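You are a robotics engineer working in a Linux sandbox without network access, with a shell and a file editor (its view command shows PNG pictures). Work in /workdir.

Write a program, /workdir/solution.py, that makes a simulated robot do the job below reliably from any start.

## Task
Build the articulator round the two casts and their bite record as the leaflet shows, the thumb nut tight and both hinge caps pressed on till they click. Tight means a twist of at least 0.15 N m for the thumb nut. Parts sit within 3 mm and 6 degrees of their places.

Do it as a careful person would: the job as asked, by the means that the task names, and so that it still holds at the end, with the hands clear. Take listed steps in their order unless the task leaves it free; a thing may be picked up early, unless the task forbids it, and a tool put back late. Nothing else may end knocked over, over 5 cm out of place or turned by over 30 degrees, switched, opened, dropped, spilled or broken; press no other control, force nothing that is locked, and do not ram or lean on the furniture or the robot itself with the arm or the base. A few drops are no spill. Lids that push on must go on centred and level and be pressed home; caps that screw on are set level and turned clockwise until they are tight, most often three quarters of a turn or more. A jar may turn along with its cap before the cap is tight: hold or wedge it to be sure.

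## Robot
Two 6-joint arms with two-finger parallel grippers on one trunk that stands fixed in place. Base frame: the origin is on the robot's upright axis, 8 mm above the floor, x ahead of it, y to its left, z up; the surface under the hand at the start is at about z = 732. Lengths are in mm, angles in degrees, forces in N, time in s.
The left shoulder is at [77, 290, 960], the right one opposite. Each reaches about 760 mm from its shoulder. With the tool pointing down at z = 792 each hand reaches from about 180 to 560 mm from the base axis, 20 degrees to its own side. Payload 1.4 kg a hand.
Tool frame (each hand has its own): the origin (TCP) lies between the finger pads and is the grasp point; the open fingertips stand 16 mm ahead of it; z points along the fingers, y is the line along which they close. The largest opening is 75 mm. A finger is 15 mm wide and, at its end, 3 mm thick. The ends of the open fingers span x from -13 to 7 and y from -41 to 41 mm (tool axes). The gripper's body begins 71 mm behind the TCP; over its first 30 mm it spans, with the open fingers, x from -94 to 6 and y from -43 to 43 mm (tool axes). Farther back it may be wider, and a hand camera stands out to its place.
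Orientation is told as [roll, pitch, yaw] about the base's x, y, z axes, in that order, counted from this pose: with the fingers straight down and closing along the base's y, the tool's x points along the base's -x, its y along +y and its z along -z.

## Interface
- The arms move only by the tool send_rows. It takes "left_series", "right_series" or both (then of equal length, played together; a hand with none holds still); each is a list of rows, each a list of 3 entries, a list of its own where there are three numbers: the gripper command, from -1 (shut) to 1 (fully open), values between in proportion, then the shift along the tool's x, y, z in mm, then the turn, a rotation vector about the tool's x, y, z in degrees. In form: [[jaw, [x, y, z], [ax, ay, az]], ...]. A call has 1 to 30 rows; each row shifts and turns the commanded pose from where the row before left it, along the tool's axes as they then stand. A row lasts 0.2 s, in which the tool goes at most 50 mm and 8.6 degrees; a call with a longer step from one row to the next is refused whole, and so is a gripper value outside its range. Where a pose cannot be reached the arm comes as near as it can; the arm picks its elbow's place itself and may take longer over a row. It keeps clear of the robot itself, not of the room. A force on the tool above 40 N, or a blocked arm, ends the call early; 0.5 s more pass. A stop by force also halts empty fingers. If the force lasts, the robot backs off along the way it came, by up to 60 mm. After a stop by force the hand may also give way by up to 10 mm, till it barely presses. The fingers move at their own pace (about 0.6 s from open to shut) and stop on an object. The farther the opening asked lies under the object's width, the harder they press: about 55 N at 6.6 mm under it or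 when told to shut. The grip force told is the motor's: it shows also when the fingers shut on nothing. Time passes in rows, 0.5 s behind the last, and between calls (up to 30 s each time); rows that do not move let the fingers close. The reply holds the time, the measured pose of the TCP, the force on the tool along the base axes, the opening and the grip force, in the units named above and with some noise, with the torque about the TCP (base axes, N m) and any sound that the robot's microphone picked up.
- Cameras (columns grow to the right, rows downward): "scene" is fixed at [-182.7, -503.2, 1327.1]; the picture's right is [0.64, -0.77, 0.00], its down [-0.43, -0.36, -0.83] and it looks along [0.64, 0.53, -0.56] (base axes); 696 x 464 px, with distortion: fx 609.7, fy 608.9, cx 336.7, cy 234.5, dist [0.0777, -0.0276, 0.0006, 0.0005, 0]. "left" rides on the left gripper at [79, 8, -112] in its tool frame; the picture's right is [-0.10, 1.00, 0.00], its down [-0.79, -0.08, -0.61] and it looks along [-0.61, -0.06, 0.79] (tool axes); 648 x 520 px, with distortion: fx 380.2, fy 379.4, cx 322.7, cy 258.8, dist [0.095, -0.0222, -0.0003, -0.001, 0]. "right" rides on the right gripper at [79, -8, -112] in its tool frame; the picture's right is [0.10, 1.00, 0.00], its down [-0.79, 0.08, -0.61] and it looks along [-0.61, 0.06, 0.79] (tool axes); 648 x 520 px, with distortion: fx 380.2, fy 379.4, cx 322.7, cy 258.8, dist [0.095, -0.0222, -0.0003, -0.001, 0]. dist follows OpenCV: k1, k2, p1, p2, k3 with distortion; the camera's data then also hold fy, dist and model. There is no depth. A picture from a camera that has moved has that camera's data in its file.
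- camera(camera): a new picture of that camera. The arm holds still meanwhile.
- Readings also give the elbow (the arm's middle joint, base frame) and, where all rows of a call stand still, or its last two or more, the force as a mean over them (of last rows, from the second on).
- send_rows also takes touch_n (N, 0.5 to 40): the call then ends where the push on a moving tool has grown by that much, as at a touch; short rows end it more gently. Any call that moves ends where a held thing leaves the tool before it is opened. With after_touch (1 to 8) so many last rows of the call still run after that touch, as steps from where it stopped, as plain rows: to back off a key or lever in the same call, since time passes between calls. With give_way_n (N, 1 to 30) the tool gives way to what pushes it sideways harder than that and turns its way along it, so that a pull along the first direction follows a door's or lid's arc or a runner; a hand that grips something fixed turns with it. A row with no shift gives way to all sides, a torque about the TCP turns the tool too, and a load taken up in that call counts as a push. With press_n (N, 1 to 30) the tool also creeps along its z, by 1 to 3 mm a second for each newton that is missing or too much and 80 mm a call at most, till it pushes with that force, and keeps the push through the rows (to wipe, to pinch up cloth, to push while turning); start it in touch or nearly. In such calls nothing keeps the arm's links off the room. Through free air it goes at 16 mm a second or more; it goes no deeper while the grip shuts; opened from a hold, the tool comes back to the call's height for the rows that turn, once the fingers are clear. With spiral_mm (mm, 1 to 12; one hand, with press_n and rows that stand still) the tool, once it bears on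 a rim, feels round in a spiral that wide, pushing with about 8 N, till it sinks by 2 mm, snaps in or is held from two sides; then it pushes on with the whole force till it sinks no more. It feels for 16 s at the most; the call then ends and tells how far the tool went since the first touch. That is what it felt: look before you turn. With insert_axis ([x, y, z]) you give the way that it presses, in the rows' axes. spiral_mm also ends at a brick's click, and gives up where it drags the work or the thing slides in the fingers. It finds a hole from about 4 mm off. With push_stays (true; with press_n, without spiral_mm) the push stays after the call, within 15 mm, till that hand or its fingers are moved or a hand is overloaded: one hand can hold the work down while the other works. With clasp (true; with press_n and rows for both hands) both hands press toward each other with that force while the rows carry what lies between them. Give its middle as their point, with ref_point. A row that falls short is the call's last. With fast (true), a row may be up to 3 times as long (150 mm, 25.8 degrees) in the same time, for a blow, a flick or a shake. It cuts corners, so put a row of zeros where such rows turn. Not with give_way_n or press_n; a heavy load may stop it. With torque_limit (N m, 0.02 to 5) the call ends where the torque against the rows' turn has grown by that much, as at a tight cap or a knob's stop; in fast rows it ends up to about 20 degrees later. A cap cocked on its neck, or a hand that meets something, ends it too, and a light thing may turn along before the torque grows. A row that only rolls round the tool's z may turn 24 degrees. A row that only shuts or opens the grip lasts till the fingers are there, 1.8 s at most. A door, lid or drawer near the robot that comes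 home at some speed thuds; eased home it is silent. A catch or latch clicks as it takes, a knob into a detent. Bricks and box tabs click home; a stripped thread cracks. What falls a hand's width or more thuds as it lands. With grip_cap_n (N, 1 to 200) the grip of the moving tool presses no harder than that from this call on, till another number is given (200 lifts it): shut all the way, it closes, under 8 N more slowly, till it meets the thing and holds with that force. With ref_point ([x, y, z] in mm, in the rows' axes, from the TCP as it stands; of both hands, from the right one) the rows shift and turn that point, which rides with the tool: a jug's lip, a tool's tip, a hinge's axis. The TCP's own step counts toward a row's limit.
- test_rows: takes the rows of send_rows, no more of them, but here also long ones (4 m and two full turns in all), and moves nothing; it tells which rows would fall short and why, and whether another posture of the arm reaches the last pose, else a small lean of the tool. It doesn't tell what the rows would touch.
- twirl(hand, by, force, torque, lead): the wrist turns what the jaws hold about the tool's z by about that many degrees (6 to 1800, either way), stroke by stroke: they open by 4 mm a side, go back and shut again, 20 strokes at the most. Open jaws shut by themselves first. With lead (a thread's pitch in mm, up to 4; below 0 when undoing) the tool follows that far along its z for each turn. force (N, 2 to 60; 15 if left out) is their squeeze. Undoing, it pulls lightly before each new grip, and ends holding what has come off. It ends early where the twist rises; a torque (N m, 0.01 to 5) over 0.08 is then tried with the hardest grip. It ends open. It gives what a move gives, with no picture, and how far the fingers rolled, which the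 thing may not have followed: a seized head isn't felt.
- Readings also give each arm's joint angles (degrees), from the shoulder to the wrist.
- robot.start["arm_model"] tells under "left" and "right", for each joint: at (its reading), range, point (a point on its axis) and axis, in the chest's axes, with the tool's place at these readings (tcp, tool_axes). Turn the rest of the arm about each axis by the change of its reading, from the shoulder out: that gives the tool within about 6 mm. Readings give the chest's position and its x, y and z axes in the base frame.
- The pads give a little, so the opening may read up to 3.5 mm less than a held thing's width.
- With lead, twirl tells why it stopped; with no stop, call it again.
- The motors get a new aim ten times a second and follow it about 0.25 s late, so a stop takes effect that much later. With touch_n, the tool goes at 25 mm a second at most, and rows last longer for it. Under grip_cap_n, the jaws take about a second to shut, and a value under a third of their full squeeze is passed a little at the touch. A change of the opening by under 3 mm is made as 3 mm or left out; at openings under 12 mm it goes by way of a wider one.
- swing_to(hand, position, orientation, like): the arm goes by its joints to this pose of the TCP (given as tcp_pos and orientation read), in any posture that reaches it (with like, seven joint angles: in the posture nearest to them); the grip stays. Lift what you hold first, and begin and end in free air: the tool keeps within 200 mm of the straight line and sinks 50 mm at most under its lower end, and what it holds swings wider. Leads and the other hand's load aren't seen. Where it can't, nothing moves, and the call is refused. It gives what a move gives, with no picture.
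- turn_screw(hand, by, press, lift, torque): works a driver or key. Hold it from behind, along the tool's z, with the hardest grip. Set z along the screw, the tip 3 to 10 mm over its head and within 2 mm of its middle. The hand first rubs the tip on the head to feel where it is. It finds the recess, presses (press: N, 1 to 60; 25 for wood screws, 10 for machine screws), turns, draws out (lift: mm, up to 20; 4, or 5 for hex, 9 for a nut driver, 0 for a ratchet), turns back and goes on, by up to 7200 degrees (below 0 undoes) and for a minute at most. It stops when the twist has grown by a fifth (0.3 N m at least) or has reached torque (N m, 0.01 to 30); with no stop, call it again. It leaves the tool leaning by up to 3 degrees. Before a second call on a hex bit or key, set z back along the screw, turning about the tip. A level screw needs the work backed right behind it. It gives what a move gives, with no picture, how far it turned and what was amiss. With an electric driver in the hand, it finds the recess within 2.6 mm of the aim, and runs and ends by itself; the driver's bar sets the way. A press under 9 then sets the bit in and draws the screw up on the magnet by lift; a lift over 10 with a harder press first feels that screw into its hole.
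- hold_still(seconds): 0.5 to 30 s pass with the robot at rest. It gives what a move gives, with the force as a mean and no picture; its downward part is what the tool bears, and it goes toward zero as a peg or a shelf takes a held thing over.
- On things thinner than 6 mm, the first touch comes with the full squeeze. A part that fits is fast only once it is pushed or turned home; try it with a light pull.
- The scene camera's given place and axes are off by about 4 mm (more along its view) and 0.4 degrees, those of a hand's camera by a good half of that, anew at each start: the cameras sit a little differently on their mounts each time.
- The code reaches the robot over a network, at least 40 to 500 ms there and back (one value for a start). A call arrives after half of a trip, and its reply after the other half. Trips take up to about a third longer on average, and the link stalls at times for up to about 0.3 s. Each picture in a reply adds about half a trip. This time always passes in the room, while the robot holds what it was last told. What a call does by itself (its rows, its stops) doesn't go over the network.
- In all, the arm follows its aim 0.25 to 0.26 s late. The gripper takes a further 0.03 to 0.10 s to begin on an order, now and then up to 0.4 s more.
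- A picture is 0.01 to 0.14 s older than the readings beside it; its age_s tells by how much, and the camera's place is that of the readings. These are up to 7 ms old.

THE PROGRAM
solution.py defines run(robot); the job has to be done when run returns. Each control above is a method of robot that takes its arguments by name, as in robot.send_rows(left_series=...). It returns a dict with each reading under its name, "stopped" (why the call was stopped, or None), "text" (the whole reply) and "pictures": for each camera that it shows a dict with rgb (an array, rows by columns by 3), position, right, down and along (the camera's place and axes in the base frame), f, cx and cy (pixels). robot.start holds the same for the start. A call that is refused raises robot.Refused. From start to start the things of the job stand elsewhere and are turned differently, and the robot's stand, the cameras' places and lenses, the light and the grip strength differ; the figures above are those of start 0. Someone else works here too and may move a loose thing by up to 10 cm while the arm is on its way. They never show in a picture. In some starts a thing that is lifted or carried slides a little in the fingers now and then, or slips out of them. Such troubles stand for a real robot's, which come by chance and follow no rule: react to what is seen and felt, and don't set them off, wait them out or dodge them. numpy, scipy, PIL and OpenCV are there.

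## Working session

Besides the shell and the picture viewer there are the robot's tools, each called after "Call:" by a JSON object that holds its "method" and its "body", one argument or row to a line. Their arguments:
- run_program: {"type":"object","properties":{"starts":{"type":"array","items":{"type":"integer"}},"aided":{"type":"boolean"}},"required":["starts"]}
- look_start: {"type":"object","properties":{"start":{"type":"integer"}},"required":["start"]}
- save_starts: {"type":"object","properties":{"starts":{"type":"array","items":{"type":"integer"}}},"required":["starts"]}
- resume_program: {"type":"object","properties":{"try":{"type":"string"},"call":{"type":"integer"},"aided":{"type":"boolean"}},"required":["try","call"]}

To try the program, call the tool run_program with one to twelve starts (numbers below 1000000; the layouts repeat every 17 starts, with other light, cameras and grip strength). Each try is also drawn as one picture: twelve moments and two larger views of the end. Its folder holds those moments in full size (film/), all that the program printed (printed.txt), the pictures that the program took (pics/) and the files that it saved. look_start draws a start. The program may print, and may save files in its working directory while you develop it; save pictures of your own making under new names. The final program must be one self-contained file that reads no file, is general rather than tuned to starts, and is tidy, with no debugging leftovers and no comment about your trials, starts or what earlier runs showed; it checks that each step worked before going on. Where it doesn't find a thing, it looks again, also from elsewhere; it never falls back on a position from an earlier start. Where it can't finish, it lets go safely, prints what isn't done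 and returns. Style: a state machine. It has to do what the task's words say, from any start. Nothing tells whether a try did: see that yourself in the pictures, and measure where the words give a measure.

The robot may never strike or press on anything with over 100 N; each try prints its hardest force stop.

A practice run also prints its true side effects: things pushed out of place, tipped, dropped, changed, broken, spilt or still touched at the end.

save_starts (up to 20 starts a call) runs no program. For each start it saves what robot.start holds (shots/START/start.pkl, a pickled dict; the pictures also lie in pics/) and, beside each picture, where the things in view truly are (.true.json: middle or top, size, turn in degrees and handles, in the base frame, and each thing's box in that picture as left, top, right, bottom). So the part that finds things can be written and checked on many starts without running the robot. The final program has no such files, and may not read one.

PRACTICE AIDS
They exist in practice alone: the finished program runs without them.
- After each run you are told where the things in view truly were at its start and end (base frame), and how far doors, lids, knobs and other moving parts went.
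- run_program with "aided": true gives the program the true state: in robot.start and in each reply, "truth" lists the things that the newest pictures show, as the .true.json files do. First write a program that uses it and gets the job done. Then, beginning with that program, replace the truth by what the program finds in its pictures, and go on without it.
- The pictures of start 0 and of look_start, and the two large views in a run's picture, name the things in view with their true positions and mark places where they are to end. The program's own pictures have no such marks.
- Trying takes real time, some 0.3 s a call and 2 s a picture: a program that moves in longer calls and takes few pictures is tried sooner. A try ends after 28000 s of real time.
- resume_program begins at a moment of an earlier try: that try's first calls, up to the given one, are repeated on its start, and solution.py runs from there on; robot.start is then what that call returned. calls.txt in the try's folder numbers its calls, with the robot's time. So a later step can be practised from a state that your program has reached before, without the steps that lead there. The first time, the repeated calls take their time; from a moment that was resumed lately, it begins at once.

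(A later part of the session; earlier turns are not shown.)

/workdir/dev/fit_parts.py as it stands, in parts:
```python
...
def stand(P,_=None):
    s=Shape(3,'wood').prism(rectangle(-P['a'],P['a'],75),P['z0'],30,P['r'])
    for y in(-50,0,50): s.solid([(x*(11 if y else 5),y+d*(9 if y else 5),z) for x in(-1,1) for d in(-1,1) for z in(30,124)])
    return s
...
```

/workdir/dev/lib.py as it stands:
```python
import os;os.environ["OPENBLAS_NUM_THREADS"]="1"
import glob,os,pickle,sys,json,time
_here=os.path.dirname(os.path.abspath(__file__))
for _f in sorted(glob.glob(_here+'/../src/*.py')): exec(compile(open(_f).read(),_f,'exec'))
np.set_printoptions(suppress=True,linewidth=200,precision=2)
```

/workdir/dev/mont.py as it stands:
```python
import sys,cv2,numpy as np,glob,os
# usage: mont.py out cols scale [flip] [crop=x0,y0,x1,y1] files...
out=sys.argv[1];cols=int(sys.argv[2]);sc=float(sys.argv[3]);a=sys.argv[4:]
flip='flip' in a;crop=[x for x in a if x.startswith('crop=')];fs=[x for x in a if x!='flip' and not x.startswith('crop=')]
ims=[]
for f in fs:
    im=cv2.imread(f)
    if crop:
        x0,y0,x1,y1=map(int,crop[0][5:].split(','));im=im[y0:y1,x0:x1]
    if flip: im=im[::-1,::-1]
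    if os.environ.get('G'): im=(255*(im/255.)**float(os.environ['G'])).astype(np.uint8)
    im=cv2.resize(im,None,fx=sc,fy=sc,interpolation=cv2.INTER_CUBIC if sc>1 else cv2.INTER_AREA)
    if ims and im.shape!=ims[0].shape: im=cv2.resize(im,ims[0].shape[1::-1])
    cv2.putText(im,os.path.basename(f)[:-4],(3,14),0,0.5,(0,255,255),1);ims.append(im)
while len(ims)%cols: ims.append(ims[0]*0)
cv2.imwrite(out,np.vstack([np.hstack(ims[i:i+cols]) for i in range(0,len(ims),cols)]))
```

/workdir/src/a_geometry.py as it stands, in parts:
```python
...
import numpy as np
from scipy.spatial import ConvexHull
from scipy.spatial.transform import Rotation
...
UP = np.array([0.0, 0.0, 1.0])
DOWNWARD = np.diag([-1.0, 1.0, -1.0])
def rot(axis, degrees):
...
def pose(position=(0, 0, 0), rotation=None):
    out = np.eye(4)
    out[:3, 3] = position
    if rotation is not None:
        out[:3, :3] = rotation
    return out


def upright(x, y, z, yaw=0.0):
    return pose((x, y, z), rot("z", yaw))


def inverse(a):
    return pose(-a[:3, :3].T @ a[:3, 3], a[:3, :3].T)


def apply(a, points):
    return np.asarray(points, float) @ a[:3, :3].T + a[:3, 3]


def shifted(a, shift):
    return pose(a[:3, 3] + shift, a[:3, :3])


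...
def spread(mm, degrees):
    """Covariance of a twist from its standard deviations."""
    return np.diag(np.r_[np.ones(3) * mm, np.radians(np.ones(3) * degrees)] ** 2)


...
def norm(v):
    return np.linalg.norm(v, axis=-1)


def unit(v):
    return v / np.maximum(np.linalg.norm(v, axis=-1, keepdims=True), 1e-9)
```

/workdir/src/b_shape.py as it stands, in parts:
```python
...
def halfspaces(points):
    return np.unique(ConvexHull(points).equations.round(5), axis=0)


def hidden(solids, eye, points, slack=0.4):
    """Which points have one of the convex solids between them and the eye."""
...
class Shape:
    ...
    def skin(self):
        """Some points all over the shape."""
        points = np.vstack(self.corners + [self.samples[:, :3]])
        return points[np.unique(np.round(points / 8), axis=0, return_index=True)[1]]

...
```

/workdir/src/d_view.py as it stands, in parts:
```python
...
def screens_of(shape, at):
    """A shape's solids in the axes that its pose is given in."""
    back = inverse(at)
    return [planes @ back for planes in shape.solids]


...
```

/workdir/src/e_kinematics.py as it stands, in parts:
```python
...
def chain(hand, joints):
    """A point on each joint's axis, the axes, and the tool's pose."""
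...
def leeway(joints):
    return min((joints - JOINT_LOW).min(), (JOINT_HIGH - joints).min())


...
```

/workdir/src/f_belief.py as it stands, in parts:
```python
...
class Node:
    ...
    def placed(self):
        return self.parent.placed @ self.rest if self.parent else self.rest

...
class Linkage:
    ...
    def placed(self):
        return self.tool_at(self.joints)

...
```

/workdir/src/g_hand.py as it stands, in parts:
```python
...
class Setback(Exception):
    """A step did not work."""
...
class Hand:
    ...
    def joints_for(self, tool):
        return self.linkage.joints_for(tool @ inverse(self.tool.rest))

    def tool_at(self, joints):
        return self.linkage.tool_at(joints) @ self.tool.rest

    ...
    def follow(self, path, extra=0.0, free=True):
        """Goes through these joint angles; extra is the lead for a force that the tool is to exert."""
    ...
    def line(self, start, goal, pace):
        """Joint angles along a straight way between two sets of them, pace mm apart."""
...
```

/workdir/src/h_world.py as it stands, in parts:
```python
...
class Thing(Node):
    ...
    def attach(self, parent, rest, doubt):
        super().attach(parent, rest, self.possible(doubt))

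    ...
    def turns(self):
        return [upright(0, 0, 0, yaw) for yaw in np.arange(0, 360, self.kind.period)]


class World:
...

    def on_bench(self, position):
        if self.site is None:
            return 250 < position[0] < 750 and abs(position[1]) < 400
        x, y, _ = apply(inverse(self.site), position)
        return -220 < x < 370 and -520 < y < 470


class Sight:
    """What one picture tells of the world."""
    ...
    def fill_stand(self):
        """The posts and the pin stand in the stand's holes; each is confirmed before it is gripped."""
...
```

View /tmp/m.png

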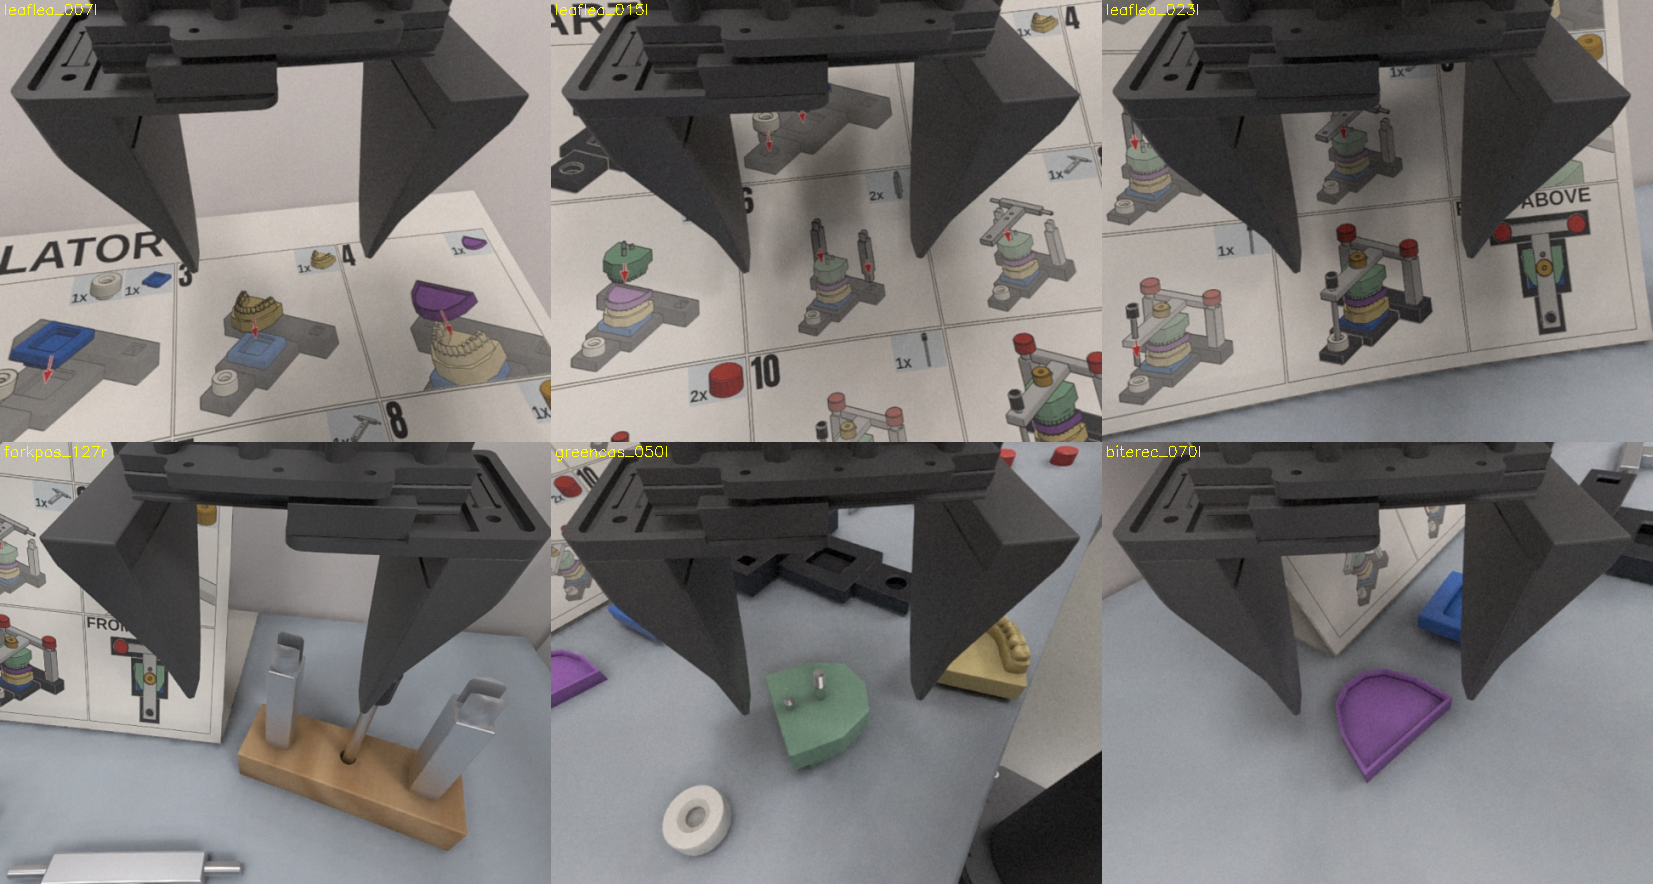

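```bash
cd /workdir && cat > src/i_planner.py <<'EOF'
# ---------------------------------------------------------------------------
# Choosing grasps and ways that are within reach and clear of everything
# ---------------------------------------------------------------------------

TILTS = (-30, -15, 0, 12, 24, 36, 46, 54)
SPARE_OPENING = 16.0
CARRY_HEIGHT = 75.0
PARKED = np.array([-20.0, -13.0, 108.0, 60.0, 90.0, 0.0])


def block(*spans):
    return halfspaces(list(itertools.product(*spans)))


TRUNK = [block((-200, 168), (-470, 470), (820, 905)), block((-200, 130), (-130, 130), (0, 1500))]
BENCH = block((-200, 1500), (-1500, 1500), (-100, 0))
SURROUNDINGS = [block((-400, 500), (-1200, -495), (-100, 185)), block((50, 500), (-1200, -570), (0, 420)),
                block((345, 600), (-1200, 1200), (0, 1200)), block((-200, 500), (462, 1200), (0, 70))]
WRIST_BALLS = np.array([(x, y, -88, 20) for x in (-78, -55, -32, -10) for y in (-34, -11, 11, 34)]
                       + [(-44, 0, z, 38) for z in (-120, -145, -170)]
                       + [(x, 0, -132 + 0.2 * x, 12) for x in (5, 25, 45, 62)] + [(84, 0, -119, 23)], float)


@functools.lru_cache(maxsize=None)
def gripper_balls(gap):
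    """Rows of centre and radius that fill the fingers, the wrist and the camera."""
    balls, sections = [], np.array(FINGER_SECTIONS[::-1], float)
    for z in (14, 9, 3, -4, -12, -21, -32, -45, -60):
        back, inner, outer = (np.interp(z, sections[:, 0], column) for column in sections.T[1:])
        radius = (outer - inner) / 2
        for x in np.linspace(back + radius, 6.2 - radius, int((6.2 - back) / (5 + radius)) + 2):
            balls += [(x, side * (gap / 2 + inner + radius), z, radius) for side in (1, -1)]
    return np.vstack([balls, WRIST_BALLS])


def arm_balls(hand, joints, tool_balls):
    points = chain(hand.name, joints)[0]
    links = np.vstack([np.linspace(points[2], points[3], 7), points[3:5].mean(0)])
    return (np.vstack([apply(hand.tool_at(joints), tool_balls[:, :3]), links]),
            np.r_[tool_balls[:, 3], np.full(len(links), 45.0)])


class Room:
    """All that one arm has to keep clear of, but for the part that it handles."""

    def __init__(self, world, hand, part=None):
        self.hand, self.bench = hand, world.bench.placed[2, 3]
        self.things = []
        for thing in world.things:
            if thing.found and thing is not part:
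                margin = [0, 0, 0, 8 * (thing is world.leaflet)]
                self.things += [planes - margin for planes in screens_of(thing.shape, thing.placed)]
        solids = self.things + TRUNK + [BENCH @ inverse(world.bench.placed)]
        if world.site is not None:
            solids += [planes @ inverse(world.site) for planes in SURROUNDINGS]
        self.planes, self.firsts = np.vstack(solids), np.cumsum([0] + [len(planes) for planes in solids[:-1]])
        self.other = arm_balls(hand.other, hand.other.joints, gripper_balls(WIDE_OPEN)[::-3])

    def distances(self, points):
        return np.maximum.reduceat(self.planes[:, :3] @ points.T + self.planes[:, 3:], self.firsts).min(0)

    def clearance(self, joints, tool_balls):
        centres, radii = arm_balls(self.hand, joints, tool_balls)
        between = (cdist(centres, self.other[0]) - self.other[1]).min(1) - 20
        return (np.minimum(self.distances(centres), between) - radii).min()

    def way(self, goal, held=None):
        """Legs of joint angles from here to the goal: up, across and down."""
        hand, balls = self.hand, gripper_balls(round(self.hand.gap))
        if held:
            balls = np.vstack([balls, np.c_[apply(held.rest, held.shape.skin), np.full(len(held.shape.skin), 2.0)]])
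        ends = [hand.tool_at(joints) for joints in (hand.joints, goal)]
        heights = [(apply(end, balls[:, :3])[:, 2] - balls[:, 3]).min() - self.bench for end in ends]
        wanted = [min(self.clearance(hand.joints, balls) - 2, 8), 18, min(self.clearance(goal, balls) - 2, 8)]
        direct = hand.line(hand.joints, goal, 15)
        if len(direct) < 6 and min(self.clearance(joints, balls) for joints in direct) > min(wanted):
            return [direct]
        best = -np.inf, None
        for level, pull in itertools.product(CARRY_HEIGHT + np.arange(0, 160, 25), (0, 60, 130)):
            stops = [hand.joints, *(self.above(end, level - height, pull) for end, height in zip(ends, heights)), goal]
            legs = [hand.line(a, b, pace) for a, b, pace in zip(stops, stops[1:], (15, 22, 15))]
            short = min(min(self.clearance(joints, balls) for joints in leg) - need for leg, need in zip(legs, wanted))
            if short > best[0]:
                best = short, [leg for leg, start in zip(legs, stops) if np.abs(leg[-1] - start).max() > 0.5]
            if short > 0:
                break
        if best[0] < -8:
            raise Setback("there is no clear way")
        return best[1]

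    def above(self, tool, rise, pull):
        inward = unit((SHOULDER * [1, SIDE[self.hand.name], 1] - tool[:3, 3]) * [1, 1, 0])
        joints = self.hand.joints_for(shifted(tool, max(rise, 0) * UP + pull * inward))
        return np.clip(joints, JOINT_LOW + 1, JOINT_HIGH - 1)

    def strain(self, tool, rise):
        """How awkward it is for the arm to go straight up and down between the tool's pose and the rise above it."""
        cost = 0.0
        for lift in (0, rise):
            joints = self.hand.joints_for(shifted(tool, lift * UP))
            if leeway(joints) < 2:
                return np.inf
            cost += (max(0, 10 - leeway(joints)) / 8) ** 2 + (max(0, 60 - joints[2]) / 25) ** 2
            cost += (joints[5] / 130) ** 2 + ((joints[4] - 90) / 50) ** 2
        return cost

    def crowding(self, tool, rise, opening, watched):
        """How near the arm comes to other things there, and whether they hide the watched point."""
        balls = gripper_balls(opening).copy()
        balls[:, 3] += np.clip(0.12 * (9 - balls[:, 2]), 0, 5)
        clear = min(self.clearance(self.hand.joints_for(shifted(tool, lift * UP)), balls) for lift in (4, rise / 2, rise))
        eye = apply(tool, self.hand.camera.rest[:3, 3]) + rise / 2 * UP
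        if clear < 0.5:
            return np.inf
        return (max(0, 6 - clear) / 2) ** 2 + 0.7 * hidden(self.things, eye, watched[None])[0]


@dataclass
class Move:
    """One carry of a part; pick and place are the tool's poses in the part's axes."""
    cost: float
    hand: Hand
    grip: Grip
    pick: np.ndarray
    place: np.ndarray
    stopover: tuple = None      # what it is put on and where, if that is not yet its seat

    @property
    def opening(self):
        return min(self.grip.width + SPARE_OPENING, WIDE_OPEN)


def hover(part, grip):
    """How far above its grasp the tool is clear of the part, and the part is clear of its seat."""
    return max(part.shape.box[1, 2] - grip.low + 14, 30)


class Planner:
    def __init__(self, world, part):
        self.world, self.part = world, part
        self.rooms = [Room(world, hand, part) for hand in world.hands]
        for room in self.rooms:
            room.other = arm_balls(room.hand.other, PARKED, WRIST_BALLS)

    def holds(self, at, mouth=0.0):
        """For each hand, grip and tilt that will do for the part at that pose: the cost and the grasp."""
        table, watched = {}, apply(at, self.part.shape.middle)
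        for room, grip, tilt in itertools.product(self.rooms, self.part.kind.grips, TILTS):
            reach = 5.5 * np.cos(np.radians(tilt)) + 6 * abs(np.sin(np.radians(tilt)))
            grasp = upright(grip.x, 0, grip.low + reach, grip.yaw) @ pose(rotation=rot("y", -tilt) @ DOWNWARD) @ pose(-PAD)
            rise, opening = max(hover(self.part, grip), mouth + 15), min(grip.width + SPARE_OPENING, WIDE_OPEN)
            grasps = [turn @ grasp for turn in self.part.turns()]
            strains = [room.strain(at @ grasp, rise) + (grip.cost + (tilt / 35) ** 2) / 2 for grasp in grasps]
            best = np.inf
            for i in np.argsort(strains):
                if strains[i] >= best:
                    break
                cost = strains[i] + room.crowding(at @ grasps[i], rise, opening, watched)
                if cost < best:
                    best, table[room.hand, grip, tilt] = cost, (cost, grasps[i])
        return table

    @staticmethod
    def join(picks, places, stopover=None):
        moves = [Move(cost + places[key][0], *key[:2], grasp, places[key][1], stopover)
                 for key, (cost, grasp) in picks.items() if key in places]
        return min(moves, key=lambda move: move.cost, default=Move(np.inf, None, None, None, None))

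    def next_move(self):
        """Straight to the seat if one grasp serves at both ends, else to a stopover from where one does."""
        part = self.part
        picks, places = self.holds(part.placed), self.holds(self.world.seat_of(part), part.kind.mouth)
        move = self.join(picks, places)
        total = move.cost
        for parent, rest in self.stopovers():
            if total < STOPOVER_COST + 2:
                break
            between = self.holds(parent.placed @ rest, 20)
            first = self.join(picks, between, (parent, rest))
            cost = first.cost + self.join(between, places).cost + STOPOVER_COST
            if cost < total:
                move, total = first, cost
        if total == np.inf:
            raise Setback(f"no grasp takes the {part.name} to its seat")
        return move

    def stopovers(self):
        world, part = self.world, self.part
        if part.kind is POST:
            for other in world.parts:
                if other.kind is POST and other is not part and other.parent is not world.frame:
                    yield world.frame, other.seat
        if part.name in IN_STAND:
            return
        reach = norm(part.shape.skin[:, :2]).max()
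        grid = np.array(list(itertools.product(np.arange(-170 + reach, 150, 20), np.arange(-420, 421, 20), [0])))
        spots = apply(world.site, grid)
        solids = self.rooms[0].things
        free = np.min([(np.c_[spots + 8 * UP, np.ones(len(spots))] @ planes.T).max(1) for planes in solids], 0)
        spots = spots[free > reach + 12]
        far = norm(spots[:, :2] - [380, 0]) + 0.6 * norm(spots - part.middle)
        for _ in range(4):
            if len(spots):
                spot = spots[np.argmin(far)]
                for yaw in np.arange(0, part.kind.period, 30):
                    yield world.bench, upright(*apply(inverse(world.bench.placed), spot)[:2], 0, yaw)
                spots, far = spots[norm(spots - spot) > 70], far[norm(spots - spot) > 70]


EOF
sed -i 's/^CARRY_HEIGHT = 75.0/CARRY_HEIGHT = 75.0\nSTOPOVER_COST = 4.0/' src/i_planner.py
sed -i 's/^from scipy.spatial import ConvexHull/from scipy.spatial import ConvexHull\nfrom scipy.spatial.distance import cdist/' src/a_geometry.py
python3 - <<'EOF'
p='/workdir/src/h_world.py';s=open(p).read()
s=s.replace('''    def on_bench(self, position):''','''    def seat_of(self, part):
        """Where the part belongs: as drawn on the frame, but centred on what it goes onto."""
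        drawn = self.frame.placed @ part.seat
        if part.base is self.frame:
            return drawn
        carried = part.base.placed @ inverse(part.base.seat) @ part.seat
        return shifted(drawn, (apply(carried, part.kind.lead) - apply(drawn, part.kind.lead)) * [1, 1, 0])

    def on_bench(self, position):''')
open(p,'w').write(s)
EOF
cat > dev/plan_test.py <<'EOF'
from lib import *
NAMES={'articulator frame':['frame'],'articulator leaflet':['leaflet'],'post stand':['stand'],'incisal table':['incisal table'],'mounting plate':['mounting plate'],'yellow lower cast':['lower cast'],'bite record':['bite record'],'green upper cast':['upper cast'],'articulator arm':['arm'],'thumb nut':['thumb nut'],'hinge cap':['left cap','right cap']}
class Fake:
    def __init__(s,n): s.start=pickle.load(open(f'/workdir/shots/{n}/start.pkl','rb'))
def truths(n):
    T={}
    for f in glob.glob(f'/workdir/shots/{n}/pics/*.true.json'):
        for x in json.load(open(f))['things']:
            if 'yaw' in x and not any(x['centre']==y['centre'] for y in T.get(x['name'],[])): T.setdefault(x['name'],[]).append(x)
    return T
def make(n):
    w=World(Fake(n));T=truths(n);tz=T['articulator frame'][0]['foot_top_z'][0];w.bench.rest=pose((0,0,tz))
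    for k,names in NAMES.items():
        for x,nm in zip(T.get(k,[]),names):
            t=w.named[nm];t.attach(w.bench,upright(*x['centre'][:2],0,x['yaw']+90),spread(1,1));t.found=True
    w.site=w.frame.placed
    if not w.leaflet.found: w.leaflet.attach(w.bench,w.frame.rest@pose((250,0,0)),spread(1,1));w.leaflet.found=True
    if w.stand.found: Sight(w,w.left,None).fill_stand()
    for h in w.hands: h.linkage.follow(PARKED.copy())
    return w
if __name__=='__main__':
  for n in map(int,sys.argv[1:]):
    w=make(n);out=[];t0=time.time()
    for p in w.parts:
        if not p.found: out.append(p.name+'?')
        for k in range(3):
            if not p.found: break
            try: m=Planner(w,p).next_move()
            except Setback as e: out.append('FAIL '+p.name);break
            h=m.hand;tilt=np.degrees(np.arcsin(-m.pick[2,0]))
            s='%s:%s%.0f/%.1f'%(p.name.split()[0][0]+p.name.split()[-1][:3],h.name[0],tilt,m.cost)
            dest=m.stopover[0].placed@m.stopover[1] if m.stopover else w.seat_of(p)
            h.other.linkage.follow(PARKED.copy())
            try:
                g=h.joints_for(shifted(p.placed@m.pick,hover(p,m.grip)*UP));Room(w,h).way(g);h.linkage.follow(g)
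                p.attach(h.tool,inverse(m.place),spread(1,1));h.reply[h.name+'_finger_gap']=m.grip.width
                g=h.joints_for(shifted(dest@m.place,(p.kind.mouth+15)*UP));Room(w,h,p).way(g,p)
            except Setback as e: s+='(NOWAY)'
            h.linkage.follow(h.joints_for(shifted(dest@m.place,hover(p,m.grip)*UP)))
            out.append(s+('>' if m.stopover else ''))
            if not m.stopover: break
            p.attach(*m.stopover,spread(1,1))
        p.attach(w.frame,p.seat,spread(1,1));p.seated=p.found=True
    print(n,w.frame.placed[:2,3],' '.join(out),'%.0fs'%(time.time()-t0),flush=True)
EOF
cd dev && time python3 plan_test.py $(seq 0 16)
```

```text
0 [402.  94.] itab:l-0/0.0 mpla:l-0/0.7 lcas:l-15/1.9 brec:l-0/0.9 ucas:l-0/0.5 lpos:r24/1.3> lpos:l12/0.4 rpos:r24/1.2 aarm:l24/1.4 tnut:l-0/0.7(NOWAY) lcap:l36/1.1(NOWAY) rcap:r24/2.5 ipin:r46/2.6 4s
1 [462.  57.] itab:l-0/0.0(NOWAY) mpla:l12/0.3 lcas:l12/1.0 brec:l12/1.3 ucas:l12/3.1 lpos:r36/1.9> lpos:l36/1.8 rpos:r36/1.7 aarm:l46/3.2 tnut:r24/1.6 lcap:l24/1.3(NOWAY) rcap:r46/2.5 ipin:r24/0.6 4s
2 [447.  -7.] itab:l-0/0.0 mpla:l12/0.4 lcas:l12/2.2 brec:l-0/0.4> brec:r12/1.4(NOWAY) ucas:l24/0.8 lpos:r36/2.1 rpos:r24/0.8 aarm:r24/1.0 tnut:r24/1.2 lcap:r36/1.1 rcap:r46/1.9 ipin:r24/0.5 5s
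3 [529.  44.] itab:l12/0.1 mpla:l24/1.2 lcas:l24/0.8 brec:l36/4.7 ucas:l36/1.3 left post? right post? aarm:r-0/1.1> aarm:r46/5.6 tnut:l24/1.7(NOWAY) lcap:l36/1.1 rcap:l46/1.8(NOWAY) incisal pin? 4s
4 [450. 104.] itab:l36/3.1 mpla:l-0/0.2 lcas:l-0/1.9 brec:l-0/1.2 ucas:l12/0.7 left post? right post? aarm:l12/1.2 tnut:r36/1.8 lcap:r46/2.3 rcap:r36/1.1 incisal pin? 2s
5 [457.  44.] itab:l-0/0.0 mpla:l12/0.3 lcas:l12/0.7 brec:l12/2.5 ucas:l12/1.3 lpos:r46/6.6 rpos:r36/1.5 aarm:r-0/1.1> aarm:l36/1.6(NOWAY) tnut:l-15/2.9 lcap:r36/3.4 rcap:r24/1.1 ipin:r24/0.5 5s
6 [430.   2.] itab:l-0/0.0 mpla:l12/0.7 lcas:l-0/1.2> lcas:l12/0.8 brec:l12/0.9(NOWAY)> brec:r12/0.9(NOWAY) ucas:l24/2.0 lpos:r36/1.8 rpos:r24/0.8 aarm:r12/1.0 tnut:r36/1.9 lcap:r36/1.6 rcap:r36/1.1 ipin:r24/0.5 5s
7 [450.  63.] itab:l-0/0.0 mpla:l12/0.3 lcas:l-0/1.4 brec:l-0/0.4 ucas:l36/1.4> ucas:l12/2.3 lpos:r36/1.7> lpos:l24/1.5 rpos:r36/1.5 aarm:r36/1.8 tnut:l12/0.8 lcap:r46/1.8 rcap:r46/2.0 ipin:r24/0.8 6s
8 [471.  34.] itab:l-0/0.0 mpla:l12/0.3 lcas:l12/1.2 brec:l12/1.5 ucas:l24/0.7 lpos:r36/1.8> lpos:l36/1.7 rpos:r36/1.7 aarm:r36/2.0 tnut:r46/3.0 lcap:r46/3.2 rcap:r36/1.1 ipin:r24/0.6 3s
9 [410.  91.] itab:l-15/0.2(NOWAY) mpla:l-15/1.8 lcas:l-0/1.3 brec:l-0/0.7 ucas:l-0/0.1 left post? right post? aarm:l12/1.1 tnut:r24/1.2 lcap:l36/1.2(NOWAY) rcap:r24/0.6 incisal pin? 3sTraceback (most recent call last):
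  File "/workdir/dev/plan_test.py", line 23, in <module>
    w=make(n);out=[];t0=time.time()
  File "/workdir/dev/plan_test.py", line 12, in make
    w=World(Fake(n));T=truths(n);tz=T['articulator frame'][0]['foot_top_z'][0];w.bench.rest=pose((0,0,tz))
                                    ~^^^^^^^^^^^^^^^^^^^^^
KeyError: 'articulator frame'

real	0m41.011s
user	0m39.925s
sys	0m0.654s
```

```bash
cd /workdir/dev && cat > /tmp/t.py <<'EOF'
import sys;sys.path.insert(0,'/workdir/dev')
from plan_test import *
w=make(1);p=w.parts[0];m=Planner(w,p).next_move();h=m.hand
g=h.joints_for(shifted(p.placed@m.pick,hover(p,m.grip)*UP));R=Room(w,h);print(g,h.tool_at(g)[:3,3])
balls=gripper_balls(75)
ends = [h.tool_at(j) for j in (h.joints, g)]
stops=[h.joints,R.above(ends[0],0,0),R.above(ends[1],40,0),g]
for a,b in zip(stops,stops[1:]):
    for j in h.line(a,b,22): print(j,h.tool_at(j)[:3,3],R.clearance(j,balls))
    print()
EOF
python3 /tmp/t.py
```

```text
[53.26 46.67 81.85 51.23 90.08 -4.67] [300.  -17.  793.5]
[-20. -13. 108.  60.  90.   0.] [ 315.07  391.94 1018.64] 111.52817869701425

[-15.99 -13.61 110.21  59.59  90.21   0.25] [ 314.35  372.47 1009.82] 113.39586380528544
[-11.8  -13.89 112.19  59.08  90.47   0.69] [ 313.63  353.   1001.  ] 116.13467149947587
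[ -7.45 -13.81 113.91  58.47  90.76   1.27] [312.91 333.53 992.19] 119.41910869630885
[ -3.02 -13.35 115.36  57.76  91.05   1.95] [312.2  314.05 983.37] 118.10921692355984
[  1.45 -12.49 116.52  56.94  91.31   2.68] [311.48 294.58 974.56] 116.80849637562324
[  5.9  -11.23 117.37  56.02  91.53   3.4 ] [310.76 275.11 965.74] 104.44045203465384
[ 10.28  -9.56 117.88  55.04  91.69   4.07] [310.04 255.63 956.93] 91.85667485277452
[ 14.54  -7.49 118.03  54.02  91.78   4.62] [309.32 236.16 948.11] 76.21295740416119
[ 18.65  -5.05 117.79  53.01  91.8    5.03] [308.61 216.69 939.29] 72.92977252377429
[ 22.57  -2.26 117.15  52.04  91.75   5.27] [307.89 197.22 930.48] 57.99522893701649
[ 26.29   0.84 116.09  51.18  91.65   5.31] [307.17 177.74 921.66] 53.21085527473281
[ 29.81   4.22 114.58  50.48  91.5    5.15] [306.45 158.27 912.85] 44.845146766628034
[ 33.12   7.84 112.62  49.98  91.32   4.78] [305.73 138.8  904.03] 33.07548676744986
[ 36.23  11.66 110.2   49.74  91.11   4.2 ] [305.02 119.32 895.22] 34.39332547167041
[ 39.15  15.67 107.3   49.79  90.89   3.43] [304.3   99.85 886.4 ] 17.37748665484233
[ 41.89  19.83 103.91  50.18  90.68   2.48] [303.58  80.38 877.58] 25.408117495617915
[ 44.45  24.15 100.    50.92  90.49   1.35] [302.86  60.9  868.77] 7.756212210306813
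[46.86 28.62 95.55 52.07 90.32  0.05] [302.14  41.43 859.95] 12.095088842764227
[49.12 33.26 90.51 53.63 90.19 -1.39] [301.43  21.96 851.14] 0.4054048081050041
[51.25 38.1  84.81 55.67 90.11 -2.97] [300.71   2.49 842.32] -0.525122514705032
[53.26 43.2  78.32 58.23 90.08 -4.67] [299.99 -16.99 833.51] 5.066407855448347

[53.26 44.81 80.29 54.65 90.08 -4.67] [299.99 -16.99 813.5 ] 8.264008724536723
[53.26 46.67 81.85 51.23 90.08 -4.67] [299.99 -16.99 793.5 ] 11.838350624624951
```

```bash
cd /workdir/dev && cat >> /tmp/t.py <<'EOF'
c,r=arm_balls(h,stops[2],balls);D=np.maximum.reduceat(R.planes[:, :3] @ c.T + R.planes[:, 3:], R.firsts)-r
i,j=np.unravel_index(D.argmin(),D.shape);print(i,len(R.things),j,len(balls),c[j],r[j],D.min())
EOF
python3 /tmp/t.py | tail -1
```

```text
43 42 118 118 [ 180.07  139.15 1152.44] 45.0 5.066748885138793
```

```bash
cd /workdir && python3 dev/mont.py /tmp/m.png 3 0.7 shots/{1,2,3,5,7,9}/pics/000_scene.png
```

```text
(no output)
```

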